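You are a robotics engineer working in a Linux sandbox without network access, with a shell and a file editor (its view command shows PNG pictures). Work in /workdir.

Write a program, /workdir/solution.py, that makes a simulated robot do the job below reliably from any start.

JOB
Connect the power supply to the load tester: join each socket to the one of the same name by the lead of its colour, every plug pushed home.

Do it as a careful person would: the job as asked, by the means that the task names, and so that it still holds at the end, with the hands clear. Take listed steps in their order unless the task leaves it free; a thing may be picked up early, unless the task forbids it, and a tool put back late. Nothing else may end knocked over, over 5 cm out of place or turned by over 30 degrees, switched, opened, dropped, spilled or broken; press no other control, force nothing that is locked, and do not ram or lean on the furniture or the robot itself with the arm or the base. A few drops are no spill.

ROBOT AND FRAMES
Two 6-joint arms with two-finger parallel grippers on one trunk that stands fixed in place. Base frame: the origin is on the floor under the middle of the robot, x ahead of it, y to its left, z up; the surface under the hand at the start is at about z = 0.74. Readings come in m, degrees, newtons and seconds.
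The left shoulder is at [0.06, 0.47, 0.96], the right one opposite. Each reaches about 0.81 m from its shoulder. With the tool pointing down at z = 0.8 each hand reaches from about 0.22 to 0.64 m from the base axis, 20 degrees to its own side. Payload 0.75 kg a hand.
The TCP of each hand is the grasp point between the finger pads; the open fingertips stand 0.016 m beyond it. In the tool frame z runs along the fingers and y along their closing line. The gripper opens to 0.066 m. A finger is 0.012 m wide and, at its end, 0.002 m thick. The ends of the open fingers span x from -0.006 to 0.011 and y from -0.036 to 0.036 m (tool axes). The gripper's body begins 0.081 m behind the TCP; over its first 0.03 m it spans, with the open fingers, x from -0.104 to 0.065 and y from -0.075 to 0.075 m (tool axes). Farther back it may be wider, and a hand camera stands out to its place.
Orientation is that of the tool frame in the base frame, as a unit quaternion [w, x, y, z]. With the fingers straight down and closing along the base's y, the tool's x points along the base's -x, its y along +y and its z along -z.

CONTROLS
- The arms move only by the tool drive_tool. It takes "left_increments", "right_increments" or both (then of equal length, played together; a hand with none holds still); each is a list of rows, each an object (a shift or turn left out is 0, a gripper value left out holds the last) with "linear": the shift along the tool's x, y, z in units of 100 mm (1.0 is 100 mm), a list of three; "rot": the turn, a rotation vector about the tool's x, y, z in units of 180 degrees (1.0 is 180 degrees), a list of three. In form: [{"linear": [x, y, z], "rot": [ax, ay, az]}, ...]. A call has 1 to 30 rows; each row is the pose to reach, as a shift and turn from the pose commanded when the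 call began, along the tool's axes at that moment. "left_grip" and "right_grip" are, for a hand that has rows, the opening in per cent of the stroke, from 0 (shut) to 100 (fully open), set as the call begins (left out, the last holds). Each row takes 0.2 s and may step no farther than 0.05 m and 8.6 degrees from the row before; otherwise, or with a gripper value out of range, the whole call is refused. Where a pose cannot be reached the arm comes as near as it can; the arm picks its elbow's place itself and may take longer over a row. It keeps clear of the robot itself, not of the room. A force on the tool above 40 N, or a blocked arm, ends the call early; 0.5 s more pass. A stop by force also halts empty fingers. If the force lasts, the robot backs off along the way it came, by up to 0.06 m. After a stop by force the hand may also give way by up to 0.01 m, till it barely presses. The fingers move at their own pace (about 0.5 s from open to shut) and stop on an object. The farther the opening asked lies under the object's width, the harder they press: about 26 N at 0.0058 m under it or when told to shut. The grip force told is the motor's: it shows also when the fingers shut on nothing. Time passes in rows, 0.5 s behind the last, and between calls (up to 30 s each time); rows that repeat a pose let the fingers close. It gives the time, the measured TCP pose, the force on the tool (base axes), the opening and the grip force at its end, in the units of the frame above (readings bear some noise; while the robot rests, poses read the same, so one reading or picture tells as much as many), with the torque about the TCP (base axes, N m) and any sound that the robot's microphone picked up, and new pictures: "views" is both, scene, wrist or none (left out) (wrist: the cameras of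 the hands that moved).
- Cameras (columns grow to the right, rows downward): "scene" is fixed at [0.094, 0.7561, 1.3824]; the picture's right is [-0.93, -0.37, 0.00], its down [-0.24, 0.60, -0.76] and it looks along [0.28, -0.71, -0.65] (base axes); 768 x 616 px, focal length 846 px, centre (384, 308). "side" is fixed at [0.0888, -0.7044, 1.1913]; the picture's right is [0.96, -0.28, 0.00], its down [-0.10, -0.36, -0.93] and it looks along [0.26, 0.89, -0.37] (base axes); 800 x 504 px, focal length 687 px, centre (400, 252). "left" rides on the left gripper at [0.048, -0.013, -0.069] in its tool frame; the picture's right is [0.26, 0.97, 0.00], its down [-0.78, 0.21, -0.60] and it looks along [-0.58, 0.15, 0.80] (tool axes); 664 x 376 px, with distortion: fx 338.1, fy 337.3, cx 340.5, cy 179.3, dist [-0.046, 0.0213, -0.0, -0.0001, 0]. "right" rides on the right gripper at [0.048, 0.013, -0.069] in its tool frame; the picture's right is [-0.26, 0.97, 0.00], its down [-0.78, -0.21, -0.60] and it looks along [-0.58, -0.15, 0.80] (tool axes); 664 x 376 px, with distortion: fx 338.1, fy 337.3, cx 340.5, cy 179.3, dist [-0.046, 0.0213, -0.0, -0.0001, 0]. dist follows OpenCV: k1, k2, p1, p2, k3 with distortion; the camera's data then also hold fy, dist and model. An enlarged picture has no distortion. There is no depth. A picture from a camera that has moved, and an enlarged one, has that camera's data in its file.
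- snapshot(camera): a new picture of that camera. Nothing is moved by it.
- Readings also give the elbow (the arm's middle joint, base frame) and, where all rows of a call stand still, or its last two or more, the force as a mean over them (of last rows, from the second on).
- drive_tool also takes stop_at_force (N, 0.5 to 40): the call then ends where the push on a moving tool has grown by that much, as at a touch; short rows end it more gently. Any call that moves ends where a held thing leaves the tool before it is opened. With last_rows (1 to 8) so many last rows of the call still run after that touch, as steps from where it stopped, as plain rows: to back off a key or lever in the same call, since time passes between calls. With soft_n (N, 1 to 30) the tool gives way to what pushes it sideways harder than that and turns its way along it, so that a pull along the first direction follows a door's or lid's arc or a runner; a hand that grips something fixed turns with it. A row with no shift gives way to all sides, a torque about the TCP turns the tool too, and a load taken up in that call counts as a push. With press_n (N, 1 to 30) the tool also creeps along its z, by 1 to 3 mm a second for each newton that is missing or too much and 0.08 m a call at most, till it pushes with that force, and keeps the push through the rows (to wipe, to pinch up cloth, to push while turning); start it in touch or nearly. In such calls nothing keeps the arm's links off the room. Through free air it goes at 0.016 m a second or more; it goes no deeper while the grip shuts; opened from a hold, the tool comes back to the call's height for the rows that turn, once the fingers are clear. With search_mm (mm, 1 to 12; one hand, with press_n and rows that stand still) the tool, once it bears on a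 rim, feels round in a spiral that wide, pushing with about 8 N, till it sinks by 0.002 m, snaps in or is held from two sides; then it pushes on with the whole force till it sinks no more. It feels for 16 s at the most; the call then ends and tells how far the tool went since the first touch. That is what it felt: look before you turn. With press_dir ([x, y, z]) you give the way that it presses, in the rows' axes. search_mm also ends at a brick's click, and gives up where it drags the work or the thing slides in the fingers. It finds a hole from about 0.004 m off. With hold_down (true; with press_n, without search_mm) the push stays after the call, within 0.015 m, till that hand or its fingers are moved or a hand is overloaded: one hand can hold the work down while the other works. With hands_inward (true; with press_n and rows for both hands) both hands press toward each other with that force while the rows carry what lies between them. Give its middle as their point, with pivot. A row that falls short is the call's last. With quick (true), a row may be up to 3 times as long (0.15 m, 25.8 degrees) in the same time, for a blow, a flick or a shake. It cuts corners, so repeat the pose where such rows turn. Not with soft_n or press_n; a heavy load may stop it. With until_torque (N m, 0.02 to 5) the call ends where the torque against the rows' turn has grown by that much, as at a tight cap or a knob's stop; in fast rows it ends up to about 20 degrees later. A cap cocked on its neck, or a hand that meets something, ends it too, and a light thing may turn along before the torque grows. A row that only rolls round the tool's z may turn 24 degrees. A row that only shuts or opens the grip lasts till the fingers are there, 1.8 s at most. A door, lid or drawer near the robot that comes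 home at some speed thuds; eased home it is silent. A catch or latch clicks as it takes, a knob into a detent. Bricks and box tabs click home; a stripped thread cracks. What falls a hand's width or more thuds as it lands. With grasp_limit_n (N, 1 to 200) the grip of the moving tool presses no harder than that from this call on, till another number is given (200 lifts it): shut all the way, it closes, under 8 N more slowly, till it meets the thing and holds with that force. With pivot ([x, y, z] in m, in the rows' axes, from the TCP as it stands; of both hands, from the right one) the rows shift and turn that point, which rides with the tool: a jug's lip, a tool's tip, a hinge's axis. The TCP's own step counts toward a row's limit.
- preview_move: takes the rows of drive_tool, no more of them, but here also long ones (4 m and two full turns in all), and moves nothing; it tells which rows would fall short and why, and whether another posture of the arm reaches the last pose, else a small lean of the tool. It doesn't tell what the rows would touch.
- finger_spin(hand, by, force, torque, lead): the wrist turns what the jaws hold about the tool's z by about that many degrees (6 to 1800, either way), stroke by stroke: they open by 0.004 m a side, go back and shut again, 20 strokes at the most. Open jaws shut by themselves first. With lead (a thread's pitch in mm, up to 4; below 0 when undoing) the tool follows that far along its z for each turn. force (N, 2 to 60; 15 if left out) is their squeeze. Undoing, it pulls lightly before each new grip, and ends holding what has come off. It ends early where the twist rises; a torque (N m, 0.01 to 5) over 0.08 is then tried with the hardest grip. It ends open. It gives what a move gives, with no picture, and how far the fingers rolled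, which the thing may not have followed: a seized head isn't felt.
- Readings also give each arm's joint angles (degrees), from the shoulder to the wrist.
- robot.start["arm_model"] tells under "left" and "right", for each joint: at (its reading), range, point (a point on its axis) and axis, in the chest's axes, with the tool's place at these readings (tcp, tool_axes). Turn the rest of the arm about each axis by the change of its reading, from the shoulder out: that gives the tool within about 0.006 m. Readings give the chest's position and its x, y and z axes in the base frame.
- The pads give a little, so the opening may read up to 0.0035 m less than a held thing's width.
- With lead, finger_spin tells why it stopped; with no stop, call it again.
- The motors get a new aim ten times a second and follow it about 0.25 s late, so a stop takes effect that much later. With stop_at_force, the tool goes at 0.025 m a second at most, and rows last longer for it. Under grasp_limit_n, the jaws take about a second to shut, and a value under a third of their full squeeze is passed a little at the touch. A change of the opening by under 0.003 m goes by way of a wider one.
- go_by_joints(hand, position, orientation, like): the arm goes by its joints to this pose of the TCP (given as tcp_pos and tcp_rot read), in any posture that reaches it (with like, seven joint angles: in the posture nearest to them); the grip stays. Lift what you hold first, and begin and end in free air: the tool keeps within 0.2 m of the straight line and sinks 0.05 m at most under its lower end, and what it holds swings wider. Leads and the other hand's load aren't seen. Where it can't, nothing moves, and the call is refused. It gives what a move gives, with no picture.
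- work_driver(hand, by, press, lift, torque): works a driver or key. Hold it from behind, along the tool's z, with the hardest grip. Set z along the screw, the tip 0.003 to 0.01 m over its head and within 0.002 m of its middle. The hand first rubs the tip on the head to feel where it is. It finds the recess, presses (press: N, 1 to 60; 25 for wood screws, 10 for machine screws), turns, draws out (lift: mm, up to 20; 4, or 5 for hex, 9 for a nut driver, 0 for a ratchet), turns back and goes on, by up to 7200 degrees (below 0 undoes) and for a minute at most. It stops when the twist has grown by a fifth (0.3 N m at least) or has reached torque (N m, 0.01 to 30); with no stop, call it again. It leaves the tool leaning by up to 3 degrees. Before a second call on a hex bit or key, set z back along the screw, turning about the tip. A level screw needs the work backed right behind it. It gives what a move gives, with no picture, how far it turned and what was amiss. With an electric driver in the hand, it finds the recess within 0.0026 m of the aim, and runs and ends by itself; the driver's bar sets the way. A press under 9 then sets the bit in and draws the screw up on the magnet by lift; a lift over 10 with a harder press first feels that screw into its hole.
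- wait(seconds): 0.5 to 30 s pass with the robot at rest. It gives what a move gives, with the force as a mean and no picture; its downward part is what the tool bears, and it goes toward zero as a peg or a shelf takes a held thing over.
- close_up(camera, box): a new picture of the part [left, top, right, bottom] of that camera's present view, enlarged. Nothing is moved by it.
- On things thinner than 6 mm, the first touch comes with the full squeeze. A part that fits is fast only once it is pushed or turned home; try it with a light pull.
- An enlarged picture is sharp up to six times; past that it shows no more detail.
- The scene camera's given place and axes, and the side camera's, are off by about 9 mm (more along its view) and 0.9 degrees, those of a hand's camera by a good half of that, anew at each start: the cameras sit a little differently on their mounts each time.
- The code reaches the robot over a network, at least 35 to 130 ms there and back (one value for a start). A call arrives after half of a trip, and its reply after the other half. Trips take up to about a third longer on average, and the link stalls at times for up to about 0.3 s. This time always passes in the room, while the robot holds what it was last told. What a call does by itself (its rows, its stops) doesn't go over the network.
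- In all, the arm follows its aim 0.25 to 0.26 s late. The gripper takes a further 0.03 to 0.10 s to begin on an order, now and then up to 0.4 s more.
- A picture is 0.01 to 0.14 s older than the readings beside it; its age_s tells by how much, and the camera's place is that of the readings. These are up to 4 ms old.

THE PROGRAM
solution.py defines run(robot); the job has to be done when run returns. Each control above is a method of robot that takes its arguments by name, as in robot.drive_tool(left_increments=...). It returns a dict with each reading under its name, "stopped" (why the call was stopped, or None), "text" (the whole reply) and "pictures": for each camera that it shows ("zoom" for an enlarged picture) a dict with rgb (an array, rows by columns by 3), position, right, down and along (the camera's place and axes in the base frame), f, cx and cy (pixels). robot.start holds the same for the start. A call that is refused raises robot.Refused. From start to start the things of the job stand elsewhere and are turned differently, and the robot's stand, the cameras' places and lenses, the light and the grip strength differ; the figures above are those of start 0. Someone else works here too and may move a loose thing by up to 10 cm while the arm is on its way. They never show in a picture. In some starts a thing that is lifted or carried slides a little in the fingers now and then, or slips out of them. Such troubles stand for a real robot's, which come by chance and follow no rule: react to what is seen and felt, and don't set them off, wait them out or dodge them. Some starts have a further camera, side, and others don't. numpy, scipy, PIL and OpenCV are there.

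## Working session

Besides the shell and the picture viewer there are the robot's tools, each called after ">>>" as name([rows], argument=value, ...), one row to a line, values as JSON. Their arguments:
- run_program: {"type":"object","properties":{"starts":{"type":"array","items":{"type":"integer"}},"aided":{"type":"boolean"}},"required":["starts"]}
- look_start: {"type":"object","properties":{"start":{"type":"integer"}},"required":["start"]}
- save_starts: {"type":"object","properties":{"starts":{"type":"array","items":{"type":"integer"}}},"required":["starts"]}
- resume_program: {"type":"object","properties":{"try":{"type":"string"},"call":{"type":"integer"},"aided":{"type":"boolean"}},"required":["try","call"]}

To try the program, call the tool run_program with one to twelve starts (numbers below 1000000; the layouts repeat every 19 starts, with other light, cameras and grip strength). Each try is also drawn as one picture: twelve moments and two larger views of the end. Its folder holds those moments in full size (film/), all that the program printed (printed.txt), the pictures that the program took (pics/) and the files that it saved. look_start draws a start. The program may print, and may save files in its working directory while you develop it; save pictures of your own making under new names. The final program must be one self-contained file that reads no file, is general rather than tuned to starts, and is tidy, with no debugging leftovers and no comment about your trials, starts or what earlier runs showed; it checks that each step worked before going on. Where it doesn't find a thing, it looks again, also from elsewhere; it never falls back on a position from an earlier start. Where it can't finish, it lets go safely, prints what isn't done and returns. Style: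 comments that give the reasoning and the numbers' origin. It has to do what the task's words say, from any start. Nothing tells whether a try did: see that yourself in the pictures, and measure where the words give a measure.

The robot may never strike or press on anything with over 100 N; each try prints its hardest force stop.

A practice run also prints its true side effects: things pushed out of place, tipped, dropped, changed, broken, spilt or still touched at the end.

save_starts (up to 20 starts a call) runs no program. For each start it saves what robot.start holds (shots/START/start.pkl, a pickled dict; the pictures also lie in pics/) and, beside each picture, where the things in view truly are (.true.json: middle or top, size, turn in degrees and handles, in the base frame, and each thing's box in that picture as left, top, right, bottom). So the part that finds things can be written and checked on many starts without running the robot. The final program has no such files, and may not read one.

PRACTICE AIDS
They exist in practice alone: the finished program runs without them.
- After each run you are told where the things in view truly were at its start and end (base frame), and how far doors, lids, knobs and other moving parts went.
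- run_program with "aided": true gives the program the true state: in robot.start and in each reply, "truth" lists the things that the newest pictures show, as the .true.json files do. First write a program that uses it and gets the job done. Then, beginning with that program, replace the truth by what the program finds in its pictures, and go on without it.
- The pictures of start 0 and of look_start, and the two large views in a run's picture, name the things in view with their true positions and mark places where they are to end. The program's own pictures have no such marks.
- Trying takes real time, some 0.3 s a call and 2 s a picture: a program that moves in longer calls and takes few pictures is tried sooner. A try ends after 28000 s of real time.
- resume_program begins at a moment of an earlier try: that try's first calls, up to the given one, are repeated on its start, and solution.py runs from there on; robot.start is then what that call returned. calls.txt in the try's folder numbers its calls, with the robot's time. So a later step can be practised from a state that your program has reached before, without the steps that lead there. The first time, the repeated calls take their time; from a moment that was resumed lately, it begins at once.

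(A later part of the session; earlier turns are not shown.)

```bash
cd /workdir; cat dev/p5.py dev/p6.py
```

```text
# ---------------------------------------------------------------- the leads

ARC = np.linspace(0, CABLE, 81)  # a cable is kept as points 5 mm apart


def spaced(line):
    """A line's points, spread evenly, as many as a cable has."""
    arc = np.r_[0, np.cumsum(norm(np.diff(line, axis=0)))]
    return np.stack([np.interp(ARC / CABLE * arc[-1], arc, values) for values in line.T], 1)


def bent(plugs):
    """The springy cable between two plugs, as the cubic curve that has its length. From a
    socket it stands out into the air and droops by about 12 mm."""
    t = np.linspace(0, 1, 41)[:, None]
    blend = np.hstack([(1 - t) ** 3, 3 * t * (1 - t) ** 2, 3 * t ** 2 * (1 - t), t ** 3])
    curves = [blend @ [place(T, (-TAIL - far, 0, 0)) for T, far in zip(np.repeat(plugs, 2, 0), (0, handle, handle, 0))]
              for handle in np.arange(0.1, 0.3, 0.01)]
    cable = spaced(min(curves, key=lambda curve: abs(norm(np.diff(curve, axis=0)).sum() - CABLE)))
    cable[:, 2] = np.maximum(cable[:, 2] - 12 * MM * np.sin(np.pi * ARC / CABLE), TABLE + RADIUS)
    return cable


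def straight(x, y, z=LYING, slack=0.0):
    """The plugs' poses of a lead that lies along the bench with its middle at this place."""
    half = (CABLE - slack) / 2 + TAIL
    return [pose((x, y + side * half, z), turned(side * np.pi / 2)) for side in (1, -1)]


def lifted(plugs, height, slack):
    """The plugs raised, and drawn back towards each other so that the cable doesn't pull."""
    return [shifted(T, height * UP) @ pose((-slack / 2, 0, 0)) for T in plugs]


class Lead:
    """A lead as it lies or would lie. End 0 goes to the supply and end 1 to the tester.
    `found` tells which plugs were seen, rather than guessed from the cable, and `blur` how far
    off a shape may be that was only foreseen."""

    def __init__(self, colour, plugs, cable=None, found=(True, True), blur=0.0):
        self.colour, self.plugs, self.found, self.blur = colour, plugs, found, blur
        self.cable = bent(plugs) if cable is None else cable
        half = WIDTH[colour] / 2 - 3
        top = np.array([(x, y, 3.5) for x in np.linspace(-15, 19.5, 7)
                        for y in np.linspace(-half, half, 2 + int(half / 3))]) * MM
        # Balls as thick as the cable, which together make up the lead's upper side.
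        self.beads = np.concatenate([self.cable] + [place(T, top) for T in plugs])
        self.tree = cKDTree(self.beads[:, :2])

    def crossings(self, other):
        """The beads that lie over or under another lead. Side by side they are 6 mm apart."""
        near = 4 * MM + self.blur + other.blur
        return np.flatnonzero(other.tree.query(self.beads[:, :2], distance_upper_bound=near)[0] < near)

    def inside(self, point):
        """How deep a point lies in this lead's loop, once plugged in; below 0 outside."""
        loop = np.r_[[place(self.plugs[0], (NOSE, 0, 0))], self.cable[::4], [place(self.plugs[1], (NOSE, 0, 0))]]
        return cv2.pointPolygonTest(np.float32(loop[:, :2] / MM), tuple(point[:2] / MM), True) * MM


class Chart:
    """The table from above, each cell taken from the view that shows it largest."""
    CELL = 2 * MM

    def __init__(self, views, corner, size):
        self.corner = np.array(corner)
        cells = self.corner + np.moveaxis(np.indices(np.int32(np.array(size) / self.CELL)), 0, -1) * self.CELL
        points = np.insert(cells, 2, TABLE + 1.5 * RADIUS, -1)
        best, self.rgb = np.zeros(cells.shape[:2]), np.zeros(points.shape, np.float32)
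        for view in views:
            X = place(inverse(view.arm.camera(view)), points)
            worth = view.shows(X) / norm(X) ** 2
            self.rgb[worth > best] = sample(view.rgb, view.project(X))[worth > best]
            best = np.maximum(best, worth)
        self.scores = colour_scores(self.rgb)
        # A cell that no view shows speaks a little for any cable.
        self.scores[best == 0] = 0.3

    def at(self, layer, points):
        return ndimage.map_coordinates(layer, np.moveaxis((points - self.corner) / self.CELL, -1, 0), order=1)

    def follow(self, colour, plug, other=None):
        """Trace the cable from a plug, keeping the 200 best tracks at each centimetre. Its
        stiffness bridges what is hidden. `other` is the plug where it has to end, if known."""
        layer = cv2.GaussianBlur(self.scores[..., COLOURS.index(colour)], (0, 0), 1.0)
        turns = np.array([0, 2, -2, 5, -5, 9, -9, 15, -15]) * DEG
        tracks = np.array([[place(plug, (-TAIL, y * MM, 0))[:2]] for y in (-2, 0, 2)])
        ways, worth = np.full(3, heading(plug) + np.pi), np.zeros(3)
        for left in np.arange(CABLE - 0.01, -1e-6, -0.01):
            ways = (ways[:, None] + turns).ravel()
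            tracks = np.repeat(tracks, len(turns), 0)
            ahead = tracks[:, -1] + 0.01 * np.c_[np.cos(ways), np.sin(ways)]
            worth = (worth[:, None] - (turns / (15 * DEG)) ** 2).ravel() + self.at(layer, ahead)
            rank = worth.copy()
            if other is not None:
                rank -= np.maximum(norm(ahead - place(other, (-TAIL, 0, 0))[:2]) - left - 0.008, 0) / 0.005
            order = np.argsort(-rank)
            distinct = np.unique(np.c_[ahead / (1.5 * MM), ways / (2 * DEG)].round()[order], axis=0, return_index=True)[1]
            keep = order[np.sort(distinct)[:200]]
            tracks, ways, worth = np.concatenate([tracks, ahead[:, None]], 1)[keep], ways[keep], worth[keep]
        track = tracks[0]
        if other is not None:
            track = track + np.linspace(0, 1, len(track))[:, None] ** 4 * (place(other, (-TAIL, 0, 0))[:2] - track[-1])
        return np.insert(spaced(track), 2, TABLE + RADIUS, 1)

    def lead(self, colour, plugs, end=None):
        """The Lead to one or two plugs. `end` tells which the first one is; else it goes by
        their places, as the supply stands on the left."""
        cable = self.follow(colour, *plugs)
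        found = [True, len(plugs) == 2]
        if not found[1]:
            way = unit(cable[-1] - cable[-5])
            plugs = [*plugs, pose((*(cable[-1] + TAIL * way)[:2], LYING), turned(np.arctan2(way[1], way[0])))]
        way = 1 - 2 * int(plugs[0][1, 3] < plugs[1][1, 3] if end is None else end)
        return Lead(colour, plugs[::way], cable[::way], found[::way])

    def hidden(self, lead, other):
        """How much of a cable's width is missing where it crosses another lead, 0 to 1."""
        across = np.cross(unit(np.gradient(lead.cable, axis=0)), UP)[:, None, :2] * np.arange(-8, 9)[:, None] * MM
        width = self.at(self.scores[..., COLOURS.index(lead.colour)], lead.cable[:, None, :2] + across).sum(1)
        near = other.tree.query(lead.cable[:, :2])[0] < 9 * MM
        return 1 - width[near].min() / max(np.median(width), 1) if near.any() else 0.3

    def piled(self, leads):
        """The leads in the order, from the bottom up, that agrees best with their crossings."""
        under = {(a, b): self.hidden(a, b) - self.hidden(b, a)
                 for a, b in itertools.permutations(leads, 2) if len(a.crossings(b))}
        return max(itertools.permutations(leads),
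                   key=lambda pile: sum(under.get(pair, 0) for pair in itertools.combinations(pile, 2)))


# ---------------------------------------------------------------- taking hold
# Costs count in units of the bother of moving one lead aside.

HOPELESS = 10.0
# The robot's own deck, as far as its check against itself lets a hand come to it.
DECK_X, DECK_Z = 0.177, 0.834
PLAY_ROOM = 9 * MM  # by which the fingers open wider than what they close on


def stances(leans, rolls, reversals=(0,)):
    """Ways to set the hand on a lead as (cost, lean, orientation), the most natural first."""
    ways = [(0.08 * ((lean - 22) / 14) ** 2 + 0.012 * abs(roll) + 0.15 * reverse, lean * DEG,
             turned(reverse * np.pi, 0, roll * DEG) @ tool_axes(lean * DEG))
            for lean, roll, reverse in itertools.product(leans, rolls, reversals)]
    return sorted(ways, key=lambda way: way[0])


# To plug in, the fingers' front must clear the panel and the rear camera the table.
TO_PLUG = stances((12, 18, 24, 30, 35), (0, -6, 6))
TO_SHIFT = stances((-12, 0, 12, 24, 35), (0, -6, 6), (0, 1))
ON_CABLE = stances((-12, 6, 22), (0, -12, 12, -24, 24, -35, 35), (0, 1))


class Station:
    """A place to hold a lead. T is where the fingertips go, with x towards the nearer plug's
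    nose; `plug` is that plug's pose from there, with the cable between them straight."""

    def __init__(self, lead, end, T, plug, width, cost):
        self.colour, self.end, self.T, self.plug = lead.colour, end, T, pose(np.array(plug) * MM)
        self.width, self.on_plug, self.cost = width, width > 2 * RADIUS, cost

    @functools.lru_cache(None)
    def crowding(self, other):
        """The cost of another lead's nearness. The fingers thicken upwards by 0.42 mm a mm."""
        beads = place(inverse(self.T), other.beads)
        over = beads[:, 2] + RADIUS
        out = np.abs(beads[:, :2]) - (6 * MM, (self.width + PLAY_ROOM) / 2 + 2.6 * MM)
        beside = norm(np.maximum(out, 0)) + np.minimum(out.max(1), 0) - RADIUS - 0.42 * np.maximum(over, 0)
        room = np.where(over > -1.5 * MM, beside, 1.0).min() - other.blur
        return 2.5 * np.clip((2 * MM - room) / (7 * MM), 0, 1) ** 2


@functools.lru_cache(None)
def stations(lead, end):
    """Low on the plug's rear half, which alone is firm enough to plug in; high on it, above
    any cable alongside; and on the cable, with the tips right down at the table."""
    found = [Station(lead, end, lead.plugs[end] @ pose((-2 * MM, 0, up * MM)), (2, 0, -up), WIDTH[lead.colour] * MM,
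                     cost if lead.found[end] else HOPELESS) for up, cost in ((-2, 0.0), (1.6, 0.4))]
    cable = lead.cable[::1 - 2 * end]
    for k in range(3, 24, 4):
        way = cable[k - 2] - cable[k + 2]
        T = pose((*cable[k, :2], TABLE), turned(np.arctan2(way[1], way[0])))
        found.append(Station(lead, end, T, ((TAIL + ARC[k]) / MM, 0, 6.5), 2 * RADIUS, 0.1 + 3 * ARC[k]))
    return found


class Hold:
    """One arm's way of holding one end of a lead."""

    def __init__(self, arm, station, lean, R):
        self.arm, self.station, self.colour, self.end = arm, station, station.colour, station.end
        self.T, self.hand = station.T, pose(-R @ TIP, R)
        # Closing on a plug takes the roll out: it lies flat against the fingers.
        if station.on_plug:
            R = turned(heading(pose(rotation=R)) + np.pi) @ tool_axes(lean)
        self.grip = inverse(pose(-R @ TIP, R)) @ station.plug  # the plug's pose in the tool frame
        self.opening = station.width + PLAY_ROOM

    def backed(self, distance):
        """The tool's pose, drawn back along the fingers from the grasp."""
        return self.T @ self.hand @ pose((0, 0, -distance))

    def carrying(self, plug):
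        """The tool's pose that has the plug at this pose."""
        return plug @ inverse(self.grip)

    @property
    def plug(self):
        return self.arm.tool @ self.grip


def cramp(arm, bench, T, opening):
    """The cost of a tool pose for being near a joint's end, a box or the robot's deck."""
    q = arm.joints_for(T)
    margin = -1 if q is None else arm.chain.margin(q)
    if margin < 1 * DEG:
        return HOPELESS
    points = hand_points(round(opening, 3))
    room = min(bench.room(place(T, points)), (place(T, points)[:, 2] - TABLE).min() + 14 * MM)
    for tool in (T, arm.chain.forward(q)):
        X = place(tool, points)
        room = min(room, np.maximum(X[:, 0] - DECK_X, X[:, 2] - DECK_Z).min() + 2 * MM)
    if room < 1 * MM:
        return HOPELESS
    return 0.4 * max(1 - margin / (9 * DEG), 0) + max(1 - room / (8 * MM), 0) ** 2


def cheapest(options):
    return min(options, key=lambda option: option[0])


# ---------------------------------------------------------------- the plan

# A plug in the supply's upper row bars the fingers from the two sockets below it.
AFTER = {'orange': (), 'blue': (), 'red': (), 'yellow': ('orange', 'blue'), 'green': ('blue', 'red')}


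class Planner:
    """Chooses the next lead to plug in, or to lay aside so that the others can be. A pile is a
    tuple of loose Leads from the bottom up; loops are the Leads that are plugged in."""

    def __init__(self, arms, bench):
        self.arms, self.bench = arms, bench
        self.loops = {colour: Lead(colour, [bench.home(colour, end) for end in (0, 1)], blur=4 * MM) for colour in COLOURS}
        self.misses = []                     # (colour, place) of each hold that has failed
        self.shifts = collections.Counter()  # how often each lead has been laid aside

    @functools.lru_cache(None)
    def hold_at(self, arm, station, firm=False, goal=None):
        """The cheapest (cost, Hold) at a station that also lets the arm bring the plug to where
        the Lead `goal` has it. A firm one will do for plugging in."""
        best = np.inf, None
        for cost, lean, R in TO_PLUG if firm else TO_SHIFT if station.on_plug else ON_CABLE:
            if cost >= best[0]:
                break
            hold = Hold(arm, station, lean, R)
            for T in [hold.backed(0), hold.backed(0.04)] + ([hold.carrying(goal.plugs[station.end])] if goal else []):
                if cost < min(best[0], HOPELESS):
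                    cost += cramp(arm, self.bench, T, hold.opening)
            best = cheapest([best, (cost, hold)])
        return best

    def snag(self, station, others):
        """A station's own cost, and what other leads and earlier misses add to it. One miss
        may be chance; several at one place are not."""
        misses = sum(colour == station.colour and norm(point - station.T[:3, 3]) < 15 * MM for colour, point in self.misses)
        return station.cost + 0.25 * misses ** 2 + sum(station.crowding(other) for other in others)

    @functools.lru_cache(None)
    def plugger(self, colour, end):
        """The arm that plugs this end in: its own side's, unless the socket is too far for it."""
        loop = self.loops[colour]
        return min(self.arms, key=lambda arm: 0.7 * (arm is not self.arms[end])
                   + self.hold_at(arm, stations(loop, end)[0], True, loop)[0])

    def firm_hold(self, lead, end, others=()):
        """The (cost, Hold) for plugging an end in, by the arm that has to do so."""
        station = stations(lead, end)[0]
        cost, hold = self.hold_at(self.plugger(lead.colour, end), station, True, self.loops[lead.colour])
        return cost + self.snag(station, others), hold

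    def loose_hold(self, lead, end, arm, others=(), goal=None):
        """The cheapest (cost, Hold) that will do to move an end."""
        best = np.inf, None
        for snag, station in sorted(((self.snag(s, others), s) for s in stations(lead, end)), key=lambda item: item[0]):
            if snag < best[0]:
                cost, hold = self.hold_at(arm, station, False, goal)
                best = cheapest([best, (snag + cost, hold)])
        return best

    @functools.lru_cache(None)
    def landings(self, colour, end):
        """Where a loose end can be laid while the other is plugged in, as (cost, Lead). The springy
        cable stays put only in the shape that a push on its tip alone would give it, Euler's
        elastica, and only if that bends by about a right angle."""
        root, side, length, found = self.bench.home(colour, 1 - end), 1 - 2 * end, CABLE + TAIL, []
        for bend in np.arange(85, 116, 5) * DEG:
            m = np.sin(bend / 2) ** 2
            tip = place(root, (-TAIL - length * (2 * ellipe(m) / ellipk(m) - 1), side * length * 2 * np.sqrt(m) / ellipk(m), 0))
            lead = Lead(colour, [pose((*tip[:2], LYING), turned(side * (np.pi - bend))), root][::side], blur=6 * MM)
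            cost = (self.hold_at(self.plugger(colour, end), stations(lead, end)[0], True, self.loops[colour])[0]
                    + min(self.hold_at(self.arms[end], stations(lead, end)[0])[0], 2.0))
            found.append((cost + 0.2 * ((bend / DEG - 100) / 15) ** 2, lead))
        return found

    def landing(self, colour, end, others):
        """The (cost, Lead) of the landing that other leads hamper least."""
        return cheapest((cost + self.snag(stations(lead, end)[0], ()) + sum(self.hamper(lead, end, other) for other in others), lead)
                        for cost, lead in self.landings(colour, end))

    @functools.lru_cache(None)
    def hamper(self, lead, end, other):
        """The cost of laying a plug beside or on another lead. It may stray by a centimetre."""
        gap = other.tree.query(place(lead.plugs[end], [(x, 0, 0) for x in (-TAIL, 0, NOSE)])[:, :2])[0].min()
        return np.clip((WIDTH[lead.colour] / 2 * MM + 22 * MM - gap) / (15 * MM), 0, 1) * 0.8

    @functools.lru_cache(None)
    def hindrance(self, lead, other):
        """What another lead adds to the cost of taking one up: by lying on it (if it does), and
        as a loop that rings a plug in or has to be got clear of."""
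        crosses = len(lead.crossings(other)) > 0
        if other is not self.loops[other.colour]:
            return 2.0 * crosses, 0.0
        ringed = sum(np.clip(other.inside(T[:3, 3]) / 0.015 + 1, 0, 1) for T in lead.plugs)
        return 0.0, 3.0 * ringed + 0.1 * crosses

    def burden(self, k, pile, loops):
        return (sum(self.hindrance(pile[k], other)[0] for other in pile[k + 1:])
                + sum(self.hindrance(pile[k], loop)[1] for loop in loops))

    def plug_cost(self, k, pile, loops):
        lead, others, cost = pile[k], pile[:k] + pile[k + 1:] + loops, self.burden(k, pile, loops)
        for end, arm in enumerate(self.arms):
            if self.plugger(lead.colour, end) is arm:
                cost += self.firm_hold(lead, end, others)[0]
            else:
                cost += self.loose_hold(lead, end, arm, others)[0] + self.landing(lead.colour, end, others)[0]
        return cost

    def shift_cost(self, k, pile, loops, spot=None):
        """If one end can't be had, the lead is dragged by the other."""
        lead, others = pile[k], pile[:k] + pile[k + 1:] + loops
        costs = sorted(self.loose_hold(lead, end, arm, others, spot)[0] for end, arm in enumerate(self.arms))
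        return 1 + 0.5 * self.shifts[lead.colour] + costs[0] + min(costs[1], 3.0) + 0.7 * self.burden(k, pile, loops)

    @functools.lru_cache(None)
    def spots(self, colour):
        """Straight lanes to lay a lead in, as far as they suit it. The gripper's rail, 75 mm
        to either side, has to clear the deck. The table ends about 5 cm beyond the tester, so
        no plug is laid farther than 3 cm beyond it."""
        corner = self.bench.boxes['tester'][1, 3] - BOXES['tester'][1] / 2 * MM
        leads = [Lead(colour, straight(x, corner + beyond + CABLE / 2 + TAIL), blur=3 * MM)
                 for x in np.arange(DECK_X + 0.082, self.bench.wall - 0.06, 0.012) for beyond in (-0.025, 0.005, 0.035, 0.07)]
        cost = {lead: self.plug_cost(0, (lead,), tuple(self.loops[c] for c in AFTER[colour])) for lead in leads}
        return [lead for lead in leads if cost[lead] < min(cost.values()) + 0.7]

    def uneven(self, spot, others):
        """Laid down, a lead should lie flat, with room for the fingers to let go."""
        return sum(0.3 * sum(stations(spot, end)[0].crowding(other) for end in (0, 1))
                   + 0.1 * any(self.hindrance(spot, other)) for other in others)

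    def pluggings(self, pile, loops):
        """Each lead that may be plugged in now, as (cost, lead, the pile and loops then)."""
        plugged = {loop.colour for loop in loops}
        for k, lead in enumerate(pile):
            if plugged.issuperset(AFTER[lead.colour]):
                more = tuple(self.loops[c] for c in COLOURS if c in plugged or c == lead.colour)
                yield self.plug_cost(k, pile, loops), lead, (pile[:k] + pile[k + 1:], more)

    def next_step(self, pile, loops):
        """The first step of the cheapest plan found, as (lead, the spot to lay it in or None to
        plug it in). The five most promising plans are kept at each length."""
        pluggings = functools.lru_cache(None)(lambda state: list(self.pluggings(*state)))

        def outlook(state, caps):
            """The least cost of plugging all in as they lie, none counting more than its cap."""
            return min((min(cost, caps.get(lead, np.inf)) + outlook(after, caps) for cost, lead, after in pluggings(state)), default=0)

        def shift_costs(pile, loops):
            return {lead: self.shift_cost(k, pile, loops) for k, lead in enumerate(pile) if not lead.blur}

        def hope(state):
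            return outlook(state, {lead: cost + 0.4 for lead, cost in shift_costs(*state).items()})

        def steps(pile, loops):
            for cost, lead, after in pluggings((pile, loops)):
                yield cost, (lead, None), after
            caps = {lead: cost + 0.4 for lead, cost in shift_costs(pile, loops).items()}
            for lead in caps:
                k = pile.index(lead)
                rest = pile[:k] + pile[k + 1:]
                uneven = {spot: self.uneven(spot, rest + loops) for spot in self.spots(lead.colour)}
                for spot in heapq.nsmallest(3, uneven, key=lambda spot: uneven[spot] + outlook((rest + (spot,), loops), caps)):
                    yield self.shift_cost(k, pile, loops, spot) + uneven[spot], (lead, spot), (rest + (spot,), loops)

        beam, best = [(0.0, 0.0, (), (pile, loops))], (np.inf, (None,))
        while beam:
            grown = {}
            for _, spent, plan, state in beam:
                if not pluggings(state):
                    best = cheapest([best, (spent, plan + (None,))])
                    continue
                for cost, step, after in steps(*state):
                    node = spent + cost + hope(after), spent + cost, plan + (step,), after
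                    grown[after] = cheapest([node, grown.get(after, node)])
            beam = heapq.nsmallest(5, (node for node in grown.values() if node[0] < best[0]), key=lambda node: node[0])
        self.last = best  # dev
        return best[1][0]
```

```bash
cd /workdir; cat dev/p7.py
```

```text
# ---------------------------------------------------------------- looking

class Eyes:
    """What the hands' cameras find out. The fixed cameras are too far off to be of use."""

    def __init__(self, rig, bench):
        self.rig, self.bench, self.arms = rig, bench, rig.arms

    def look_at(self, targets, R, distance, opening=STROKE):
        """Take a picture of each arm's target, with the tool turned as R has it for that arm.
        The target shows just beyond the fingertips. What is out of reach is left out."""
        goals = {}
        for arm, target in targets.items():
            eye = arm.mount[:3, 3]
            sight = eye + unit(np.array([9, 0, 25]) * MM - eye) * distance
            goals[arm] = arm.nearest(pose(target - R[arm] @ sight, R[arm]))
        goals = {arm: T for arm, T in goals.items() if arm.margin(T) > -0.5 * DEG}
        return list(self.rig.travel(goals, dict.fromkeys(goals, opening), look=goals).values()) if goals else []

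    def face(self, aside, yaw, lean, roll, distance):
        """Each arm looks at its own side's panel."""
        targets = {arm: place(self.bench.boxes[box], (0, aside, 0.035)) for arm, box in zip(self.arms, BOXES)}
        return self.look_at(targets, dict.fromkeys(targets, turned(yaw * DEG, 0, roll * DEG) @ tool_axes(lean * DEG)), distance)

    def calibrate(self):
        """Find the boxes, and learn the arms' errors by seeing them from several sides."""
        rig, bench = self.rig, self.bench
        for arm in self.arms:
            rig.sync(arm)
        first = rig.rest(self.arms, 3, dict.fromkeys(self.arms, STROKE), look=self.arms)
        for arm in self.arms:
            bench.fit_fingers(arm, [first[arm]])
        views, bench.sightings = [], []

        def search(new):
            for view in new:
                views.append(view)
                bench.search(view)

        # Sweep along the far half of what the arms reach, till both boxes have shown.
        for aside in (0, 0.09, -0.09, 0.18, -0.18):
            targets = {arm: (0.49, y + aside, TABLE + 0.03) for arm, y in zip(self.arms, (0.2, -0.07))}
            search(self.look_at(targets, dict.fromkeys(targets, tool_axes(28 * DEG)), 0.28))
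            if len(bench.boxes) == 2:
                break
        else:
            raise Setback('the supply and the tester are not both in sight')
        # Seeing the other arm's box too ties the two arms' frames together.
        for stance in ((0, 0, 15, 0, 0.22), (0.13, 30, 24, 0, 0.26), (0, 28, 22, 8, 0.22), (0, 25, 36, -10, 0.19),
                       (0, -5, 30, 0, 0.19), (0, -25, 36, 10, 0.21), (-0.12, -28, 20, -8, 0.25)):
            search(self.face(*stance))
        for arm in self.arms:
            bench.fit_fingers(arm, [first[arm]] + [view for view in views if view.arm is arm])
        bench.adjust()
        print('sightings', collections.Counter((arm.hand, box) for arm, _, box, _ in bench.sightings), file=LOG)  # dev
        # With the errors roughly known, panels that were only partly in view count as well.
        bench.sightings = []
        for view, box in itertools.product(views, BOXES):
            bench.sight(view, box, (5, 3, 1.5, 0.7))
        bench.adjust()
        print('sightings', collections.Counter((arm.hand, box) for arm, _, box, _ in bench.sightings), np.sort(bench.misfits)[-4:], file=LOG)  # dev
        print('boxes', *(np.r_[T[:3, 3] / MM, heading(T) / DEG] for T in bench.boxes.values()), file=LOG)  # dev

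    def screen(self, view, margin=1.0):
        """Mask the fingers, the boxes and the plugs that are home. Gives the camera's pose."""
        camera = view.arm.camera(view)
        view.screens = view.fingers(margin) + self.bench.cases(camera) + self.bench.seated(camera, 1.5 * margin)
        return camera

    def plugs_in(self, view, colour, near=None):
        """The loose plugs in a view as (worth, pose); with `near`, only those about that pose."""
        camera, found = self.screen(view), []

        def wanted(point):
            return 0.1 < point[0] < 0.7 and (near is None or norm(point - near[:3, 3]) < 0.04)

        for fit in find_plugs(view, camera, colour, TABLE, wanted, near):
            whole = len(Plug(colour).edges(inverse(fit.T)[:3, 3]).points)
            print('  plug', view.arm.hand, colour, (camera @ fit.T)[:3, 3] / MM, round(fit.likeness, 2), fit.found, fit.expected, whole, file=LOG)  # dev
            if fit.likeness > 0.55 and fit.share > 0.5 and fit.found > 0.4 * whole:
                found.append((fit.likeness + fit.found / whole - norm(fit.T[:3, 3]), camera @ fit.T))
        return found

    def overview(self, aside):
        """Three pictures a hand. Between them they leave nothing hidden behind the fingers."""
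        views, sides = [], dict(zip(self.arms, (1, -1)))
        for depth, apart, lean, yaw, opening in ((0.28, 0.16, -18, -15, STROKE), (0.24, 0.24, -18, 0, STROKE), (0.24, 0.2, 0, -15, 0)):
            targets = {arm: (self.bench.wall - depth, self.bench.middle + aside + side * apart, TABLE) for arm, side in sides.items()}
            views += self.look_at(targets, {arm: turned(side * yaw * DEG) @ tool_axes(lean * DEG) for arm, side in sides.items()},
                                  0.31, opening)
        return views

    def survey(self):
        """Look the table over. Gives the leads that aren't fully plugged in, from the bottom up."""
        bench, views = self.bench, []
        sighted = {colour: [] for colour in COLOURS if bench.open_ends(colour)}

        def search(new):
            views.extend(new)
            for view, colour in itertools.product(new, sighted):
                sighted[colour] += self.plugs_in(view, colour)

        def loose(colour):
            """The clearest plugs that one cable can join."""
            plugs = [bench.home(colour, end) for end in (0, 1) if (colour, end) in bench.plugged]
            for _, T in sorted(sighted[colour], key=lambda item: -item[0]):
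                if len(plugs) < 2 and all(0.025 < norm(T[:3, 3] - other[:3, 3]) < CABLE + 0.07 for other in plugs):
                    plugs.append(T)
            return plugs

        def pile():
            for view in views:
                self.screen(view, 2.0)
            chart, leads = Chart(views, (0.14, bench.middle - 0.45), (0.46, 0.9)), []
            for colour in filter(loose, sighted):
                ends, plugs = bench.open_ends(colour), loose(colour)
                if len(ends) == 2:
                    leads.append(chart.lead(colour, plugs))
                else:
                    leads.append(chart.lead(colour, plugs[::-1], ends[0] if len(plugs) == 2 else 1 - ends[0]))
            self.chart = chart  # dev
            return chart.piled(leads)

        for aside in (0, 0.08, -0.08):
            search(self.overview(aside))
            if all(map(loose, sighted)):
                break
        leads = pile()
        unseen = [(self.arms[end], lead.plugs[end]) for lead in leads for end in (0, 1) if not lead.found[end]]
        for arm, T in unseen:
            self.rig.travel({other: bench.aside(other) for other in self.arms if other is not arm})
            search(self.look_at({arm: T[:3, 3]}, {arm: tool_axes(-12 * DEG)}, 0.22))
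        return pile() if unseen else leads

    def refit(self, view, hold):
        """Move a Hold to where its plug or cable shows now. Tells whether it does show."""
        station, before = hold.station, hold.T
        if station.on_plug:
            found = self.plugs_in(view, hold.colour, hold.T)
            if found:
                hold.T = max(found, key=lambda item: item[0])[1] @ inverse(station.plug)
            print('refit', view.arm.hand, len(found), step_to(before, hold.T) / U, file=LOG)  # dev
            return bool(found)
        along, across = np.arange(-24, 25, 2) * MM, np.arange(-25, 25.1, 0.5) * MM
        grid = np.stack(np.meshgrid(along, across, [1.5 * RADIUS], indexing='ij'), -1)[:, :, 0]
        X = place(inverse(self.screen(view)) @ hold.T, grid)
        tint = colour_scores(sample(view.rgb, view.project(X)))[..., COLOURS.index(hold.colour)] * view.shows(X)
        whole = np.abs(tint.sum(1) * 0.5 * MM - 2.2 * RADIUS) < RADIUS
        if whole.sum() >= 8:
            slope, offset = np.polyfit(along[whole], tint[whole] @ across / tint[whole].sum(1), 1)
            hold.T = hold.T @ pose((0, offset, 0), turned(np.arctan(slope)))
        print('refit cable', view.arm.hand, whole.sum(), np.median(tint.sum(1)) / 2, step_to(before, hold.T) / U, file=LOG)  # dev
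        return whole.sum() >= 8

    def see_grip(self, view, hold):
        """Measure how a held plug sits. It can only slide and tip between the fingers; if it
        isn't where it was, it has done so, and the search is widened."""
        arm, plug = view.arm, Plug(hold.colour)
        view.screens, prior, best = view.fingers(0.0), inverse(arm.mount) @ hold.grip, None
        for wide in (1, 3):
            spread = np.diag([2 * MM * wide, 0.3 * MM, 1.5 * MM * wide, 0.7 * DEG, 3 * DEG * wide, 0.7 * DEG]) ** 2
            fit = fit_edges(view, plug, prior, prior, spread, (8, 5, 3, 1.5, 0.8, 0.5)[-3 - wide:])
            best = fit if best is None or fit.found > 1.2 * best.found else best
            if best.share > 0.7:
                break
        print('held', arm.hand, best.found, best.expected, step_to(prior, best.T) / U, 'tip', place(inverse(arm.mount @ best.T), TIP) / MM, 'lean', round(np.arctan2(*(arm.mount @ best.T)[[2, 0], 0] * (1, -1)) / DEG, 1), file=LOG)  # dev
        SHOWN.append((view, [best]))  # dev
        if best.share > 0.45:
            hold.grip = arm.mount @ best.T
        view.screens = view.fingers(1.0) + [(part, inverse(best.T), 0.6) for part in plug.parts]

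    def see_socket(self, view, hold):
        """The held plug's socket, as this picture shows it beside that plug."""
        self.see_grip(view, hold)
        view.screens += self.bench.seated(view.arm.camera(view), 1.2)
        box = list(BOXES)[hold.end]
        panel, fit = self.bench.sight(view, box)
        print('socket', fit.found, fit.expected, step_to(self.bench.boxes[box], panel) / U, file=LOG)  # dev
        SHOWN[-1][1].append(fit)  # dev
        return panel @ pose(socket_at(box, hold.colour))

    def see_gap(self, view, camera, plug):
        """How far a plug stands out of its socket, as (gap, edge points found); None if it isn't
        there. Its edges can't be told from the frame's next to the panel, so those are masked.
        A plug has play to turn about its nose, and its cable draws it towards the other box."""
        bench, (colour, end) = self.bench, plug
        view.screens = view.fingers(1.0) + bench.cases(camera, 2.5) + bench.seated(camera, 1.0, bench.plugged - {plug})
        home, lever = inverse(camera) @ bench.home(*plug), pose((NOSE, 0, 0))
        spread = carried(inverse(lever)) @ spread_of((3, 0.6, 0.6), (2, 3, 4)) @ carried(inverse(lever)).T
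        guesses = [home @ lever @ pose((-out * MM, 0, 0), turned((1 - 2 * end) * yaw * DEG)) @ inverse(lever)
                   for out, yaw in ((1, 0), (3, 9), (6, 0))]
        fit = max((fit_edges(view, Plug(colour), T, T, spread, (4, 2, 1.2, 0.7)) for T in guesses), key=lambda fit: fit.found)
        # An empty frame has edges of that colour too, but doesn't fill the plug's top with it.
        top = place(fit.T, np.array(list(itertools.product((-10, -6, -2), (-3, 0, 3), [6]))) * MM)
        tint = colour_scores(sample(view.rgb, view.project(top)[None]))[0, :, COLOURS.index(colour)] * view.shows(top)
        SHOWN[-1][1].append(fit)  # dev
        print('inspect', plug, fit.found, fit.expected, round(float(tint.mean()), 2), step_to(home, fit.T) / U, file=LOG)  # dev
        if 'REPLAY' in globals(): SEEN.append((plug, fit.found, fit.share, tint.mean(), inverse(home) @ fit.T))  # dev
        if fit.share > 0.45 and fit.found > 20 and tint.mean() > 0.75:
            return -(inverse(home) @ fit.T)[0, 3], fit.found
        return None

    def inspect(self, plugs):
        """How far each of these plugs stands out of its socket. One that shows there from none
        of four sides is left out."""
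        bench, seen = self.bench, collections.defaultdict(list)
        for count, (aside, yaw) in enumerate(((0, 18), (0, -18), (0.05, 0), (-0.05, 0))):
            if count >= 2 and all(plug in seen for plug in plugs):
                break
            for view in self.face(aside, yaw, 22, 0, 0.23):
                camera, end = view.arm.camera(view), self.arms.index(view.arm)
                box = list(BOXES)[end]
                view.screens = view.fingers(1.0) + bench.seated(camera, 1.2, bench.plugged | plugs)
                panel, fit = bench.sight(view, box)
                SHOWN.append((view, [fit]))  # dev
                for plug in sorted(plugs):
                    sighting = plug[1] == end and self.see_gap(view, bench.boxes[box] @ inverse(panel) @ camera, plug)
                    if sighting:
                        seen[plug].append(sighting)
        return {plug: np.average(np.array(found)[:, 0], weights=np.array(found)[:, 1]) for plug, found in seen.items()}


# ---------------------------------------------------------------- handling

# A held plug meets its socket best when aimed 2 mm high and 0.4 mm to the arm's own side, as the
# wrist gives way at the touch. The socket's chamfer takes about 1.5 mm; after a miss the aim
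# goes round by that much.
AIMS = np.array([(0, 0), (0, 1), (1, 0.5), (-1, 0.5), (0, -1.2), (1.5, 1.5), (-1.5, -0.5)]) + (0.4, 2.0)
# Sideways pushes, in N, that rock a plug past the edges it catches on.
ROCKING = 2.5 * np.array([(1, 0), (1, 1), (-1, 1), (-1, -1), (1, -1), (0, 0)])


class Hands:
    """Taking up, carrying, laying down and plugging in."""

    def __init__(self, rig, bench, eyes):
        self.rig, self.bench, self.eyes = rig, bench, eyes

    @property
    def holds(self):
        return [arm.hold for arm in self.rig.arms if arm.hold]

    def check(self):
        """Each hand has to read the width of what it holds, less what the pads give."""
        for hold in self.holds:
            if not -4.5 * MM < hold.arm.opening - hold.station.width < 1.5 * MM:
                raise Setback(f'the {hold.arm.hand} hand has no proper hold on the {hold.colour} lead')

    def take(self, holds):
        """Grasp a lead. Two looks on the way down make up for the arms' errors, and show
        whether it has been moved meanwhile."""
        rig, arms = self.rig, [hold.arm for hold in holds]

        def backed(distance):
            return {hold.arm: hold.backed(distance) for hold in holds}

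        # Wide fingers hide less of the plug, but there isn't always room for them.
        wide = {hold.arm: max(opening for opening in hold.opening + np.array([0, 7, 14]) * MM if opening == hold.opening
                              or cramp(hold.arm, self.bench, hold.backed(0.018), opening) < HOPELESS) for hold in holds}
        views = rig.travel({**{arm: self.bench.aside(arm) for arm in rig.arms}, **backed(0.045)}, wide, look=arms)
        far = [self.eyes.refit(views[hold.arm], hold) for hold in holds]
        views = rig.drive(backed(0.018), 12, 1, look=arms)
        near = [self.eyes.refit(views[hold.arm], hold) for hold in holds]
        if not np.logical_or(far, near).all():
            raise Setback(f'the {holds[0].colour} lead is not where it was')
        rig.drive(backed(0.015), 6, 1, {hold.arm: hold.opening for hold in holds})
        rig.settle(backed(0.015), 1.5)
        on_plugs = {hold.arm: hold.backed(0) for hold in holds if hold.station.on_plug}
        rig.drive(backed(0), 5, 1, touching=len(on_plugs) < len(holds))
        rig.settle(on_plugs, 1.2)
        for hold in holds:
            print('down', hold.arm.hand, step_to(hold.backed(0), hold.arm.tool) / U, place(hold.arm.tool, TIP) / MM, hold.arm.force, file=LOG)  # dev
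            hold.arm.hold = hold
        rig.rest(arms, 3, dict.fromkeys(arms, 0))
        for hold in holds:
            # The fingers centre the plug and square it up; the rest is as it lay.
            step = step_to(hold.grip, inverse(hold.arm.tool) @ hold.T @ hold.station.plug)
            hold.grip = stepped(hold.grip, step * (1, 0, 1, 0, 1, 0))
            print('shut', hold.arm.hand, round(hold.arm.opening / MM, 1), step / U, file=LOG)  # dev
        self.check()

    def carry(self, *legs, pace=20, touching=False, look=()):
        """Take the held plugs through the legs, each a pose for either end of the lead."""
        routes = {hold.arm: [hold.carrying(leg[hold.end]) for leg in legs] for hold in self.holds}
        views = self.rig.drive(routes, pace, 1, look=look, touching=touching)
        self.check()
        return views

    def plugs(self):
        """Where the held plugs are; an end that isn't held is given the other's pose."""
        return [self.holds[0].plug, self.holds[-1].plug]

    def let_go(self, holds, room=0.0):
        """Open, and draw the fingers back the way they came."""
        arms = [hold.arm for hold in holds]
        self.rig.rest(arms, 3, {hold.arm: max(hold.opening, hold.arm.opening + 5 * MM) + room for hold in holds})
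        for arm in arms:
            arm.hold = None
        self.rig.drive({arm: arm.tool @ pose((0, 0, -0.045)) for arm in arms}, 12)

    def lay_down(self, spot):
        """Lower the lead, from above that spot, and let go."""
        self.carry(lifted(spot.plugs, 0.012, 4 * MM), pace=12)
        self.carry(lifted(spot.plugs, 0, 2 * MM), pace=4, touching=True)
        self.let_go(self.holds, 4 * MM)

    def plug_in(self, hold):
        """Steer a plug by sight to just before its socket, then push till its latch snaps."""
        rig, arm, mating = self.rig, hold.arm, Mating(self, hold)
        for y, z in AIMS * (1 - 2 * rig.arms.index(arm), 1):
            for gap in (18, 8):
                mating.socket = self.eyes.see_socket(rig.drive({arm: mating.at(-gap, y, z)}, 5, 1, look=[arm])[arm], hold)
                print('nose', mating.nose, file=LOG)  # dev
                self.check()
                if cramp(arm, self.bench, hold.carrying(self.bench.home(hold.colour, hold.end)), hold.station.width) >= HOPELESS:
                    raise Setback(f'the {hold.colour} plug has slid in the fingers')
            for gap in (4.5, 1.8):
                rig.drive({arm: mating.at(-gap, y, z)}, 2, 1)
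            print('try', hold.colour, hold.end, y, z, mating.nose, file=LOG)  # dev
            if mating.press(y, z):
                print('HOME', hold.colour, hold.end, arm.hand, y, z, mating.nose, file=LOG)  # dev
                return self.let_go([hold])
            mating.push([mating.nose - (back, 0, 0) for back in (1, 2.5, 4)], [(-1, 0, 0)] * 3)
            rig.drive({arm: mating.at(-14, y, z)}, 4, touching=True)
        raise Setback(f'the {hold.colour} plug does not go in')

    def push_home(self, hold):
        """Push on a plug that already sits in its socket."""
        mating = Mating(self, hold)
        mating.press(*mating.nose[1:], mating.nose[0])
        self.let_go([hold])


class Mating:
    """A held plug at its socket. Points are those of its nose, in mm from the socket's mouth."""

    def __init__(self, hands, hold):
        self.hands, self.hold, self.rig = hands, hold, hands.rig
        self.socket = hands.bench.home(hold.colour, hold.end) @ pose((HOME, 0, 0))

    @property
    def nose(self):
        return place(inverse(self.socket) @ self.hold.plug, (NOSE, 0, 0)) / MM

    def at(self, *point):
        """The tool's pose that has the nose at this point."""
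        return self.hold.carrying(self.socket @ pose(np.array(point) * MM - (NOSE, 0, 0)))

    def push(self, points, forces):
        """One row for each point, with the fingertips pushing by these forces, in N."""
        arm = self.hold.arm
        self.rig.send({arm: arm.commands([self.at(*point) for point in points], np.array(forces, float) @ self.socket[:3, :3].T)})
        print('push', np.array(forces[-1]), self.nose, arm.force, self.rig.snapped, file=LOG)  # dev
        self.hands.check()

    def press(self, y, z, depth=0.0):
        """Touch, and push harder step by step as long as the plug goes in. Tells whether its latch
        snapped. The nose reads below 0.3 mm on the rim and 4 mm where the latch begins."""
        rig, force = self.rig, 7
        rig.snapped = False
        self.push([(depth + x, y, z) for x in (-0.5, 0, 0.3, 0.5, 0.5)], [(share * force, 0, 0) for share in (0, 0.2, 0.6, 1, 1)])
        depths = [self.nose[0]]
        while not rig.snapped and force < 29:
            force += 2
            self.push([self.nose + (1.2 if depths[-1] < 1 else 2.5, 0, 0)] * len(ROCKING), [(force, *way) for way in ROCKING])
            depths.append(self.nose[0])
            if depths[-1] < 0.3 or len(depths) > 3 and depths[-1] < min(4, depths[-3] + 0.3):
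                break
        if rig.snapped:
            self.hands.bench.plugged.add((self.hold.colour, self.hold.end))
            # The snap relieves the arm, so push once more, up to the stop.
            force += 3
            self.push([self.nose + (1, 0, 0)] * 3, [(force, 0, 0)] * 3)
        # Ease off: the sprung arm would jump once it is free.
        self.push([self.nose] * 5, [(force * share, 0, 0) for share in (0.7, 0.4, 0.2, 0, 0)])
        return rig.snapped
```

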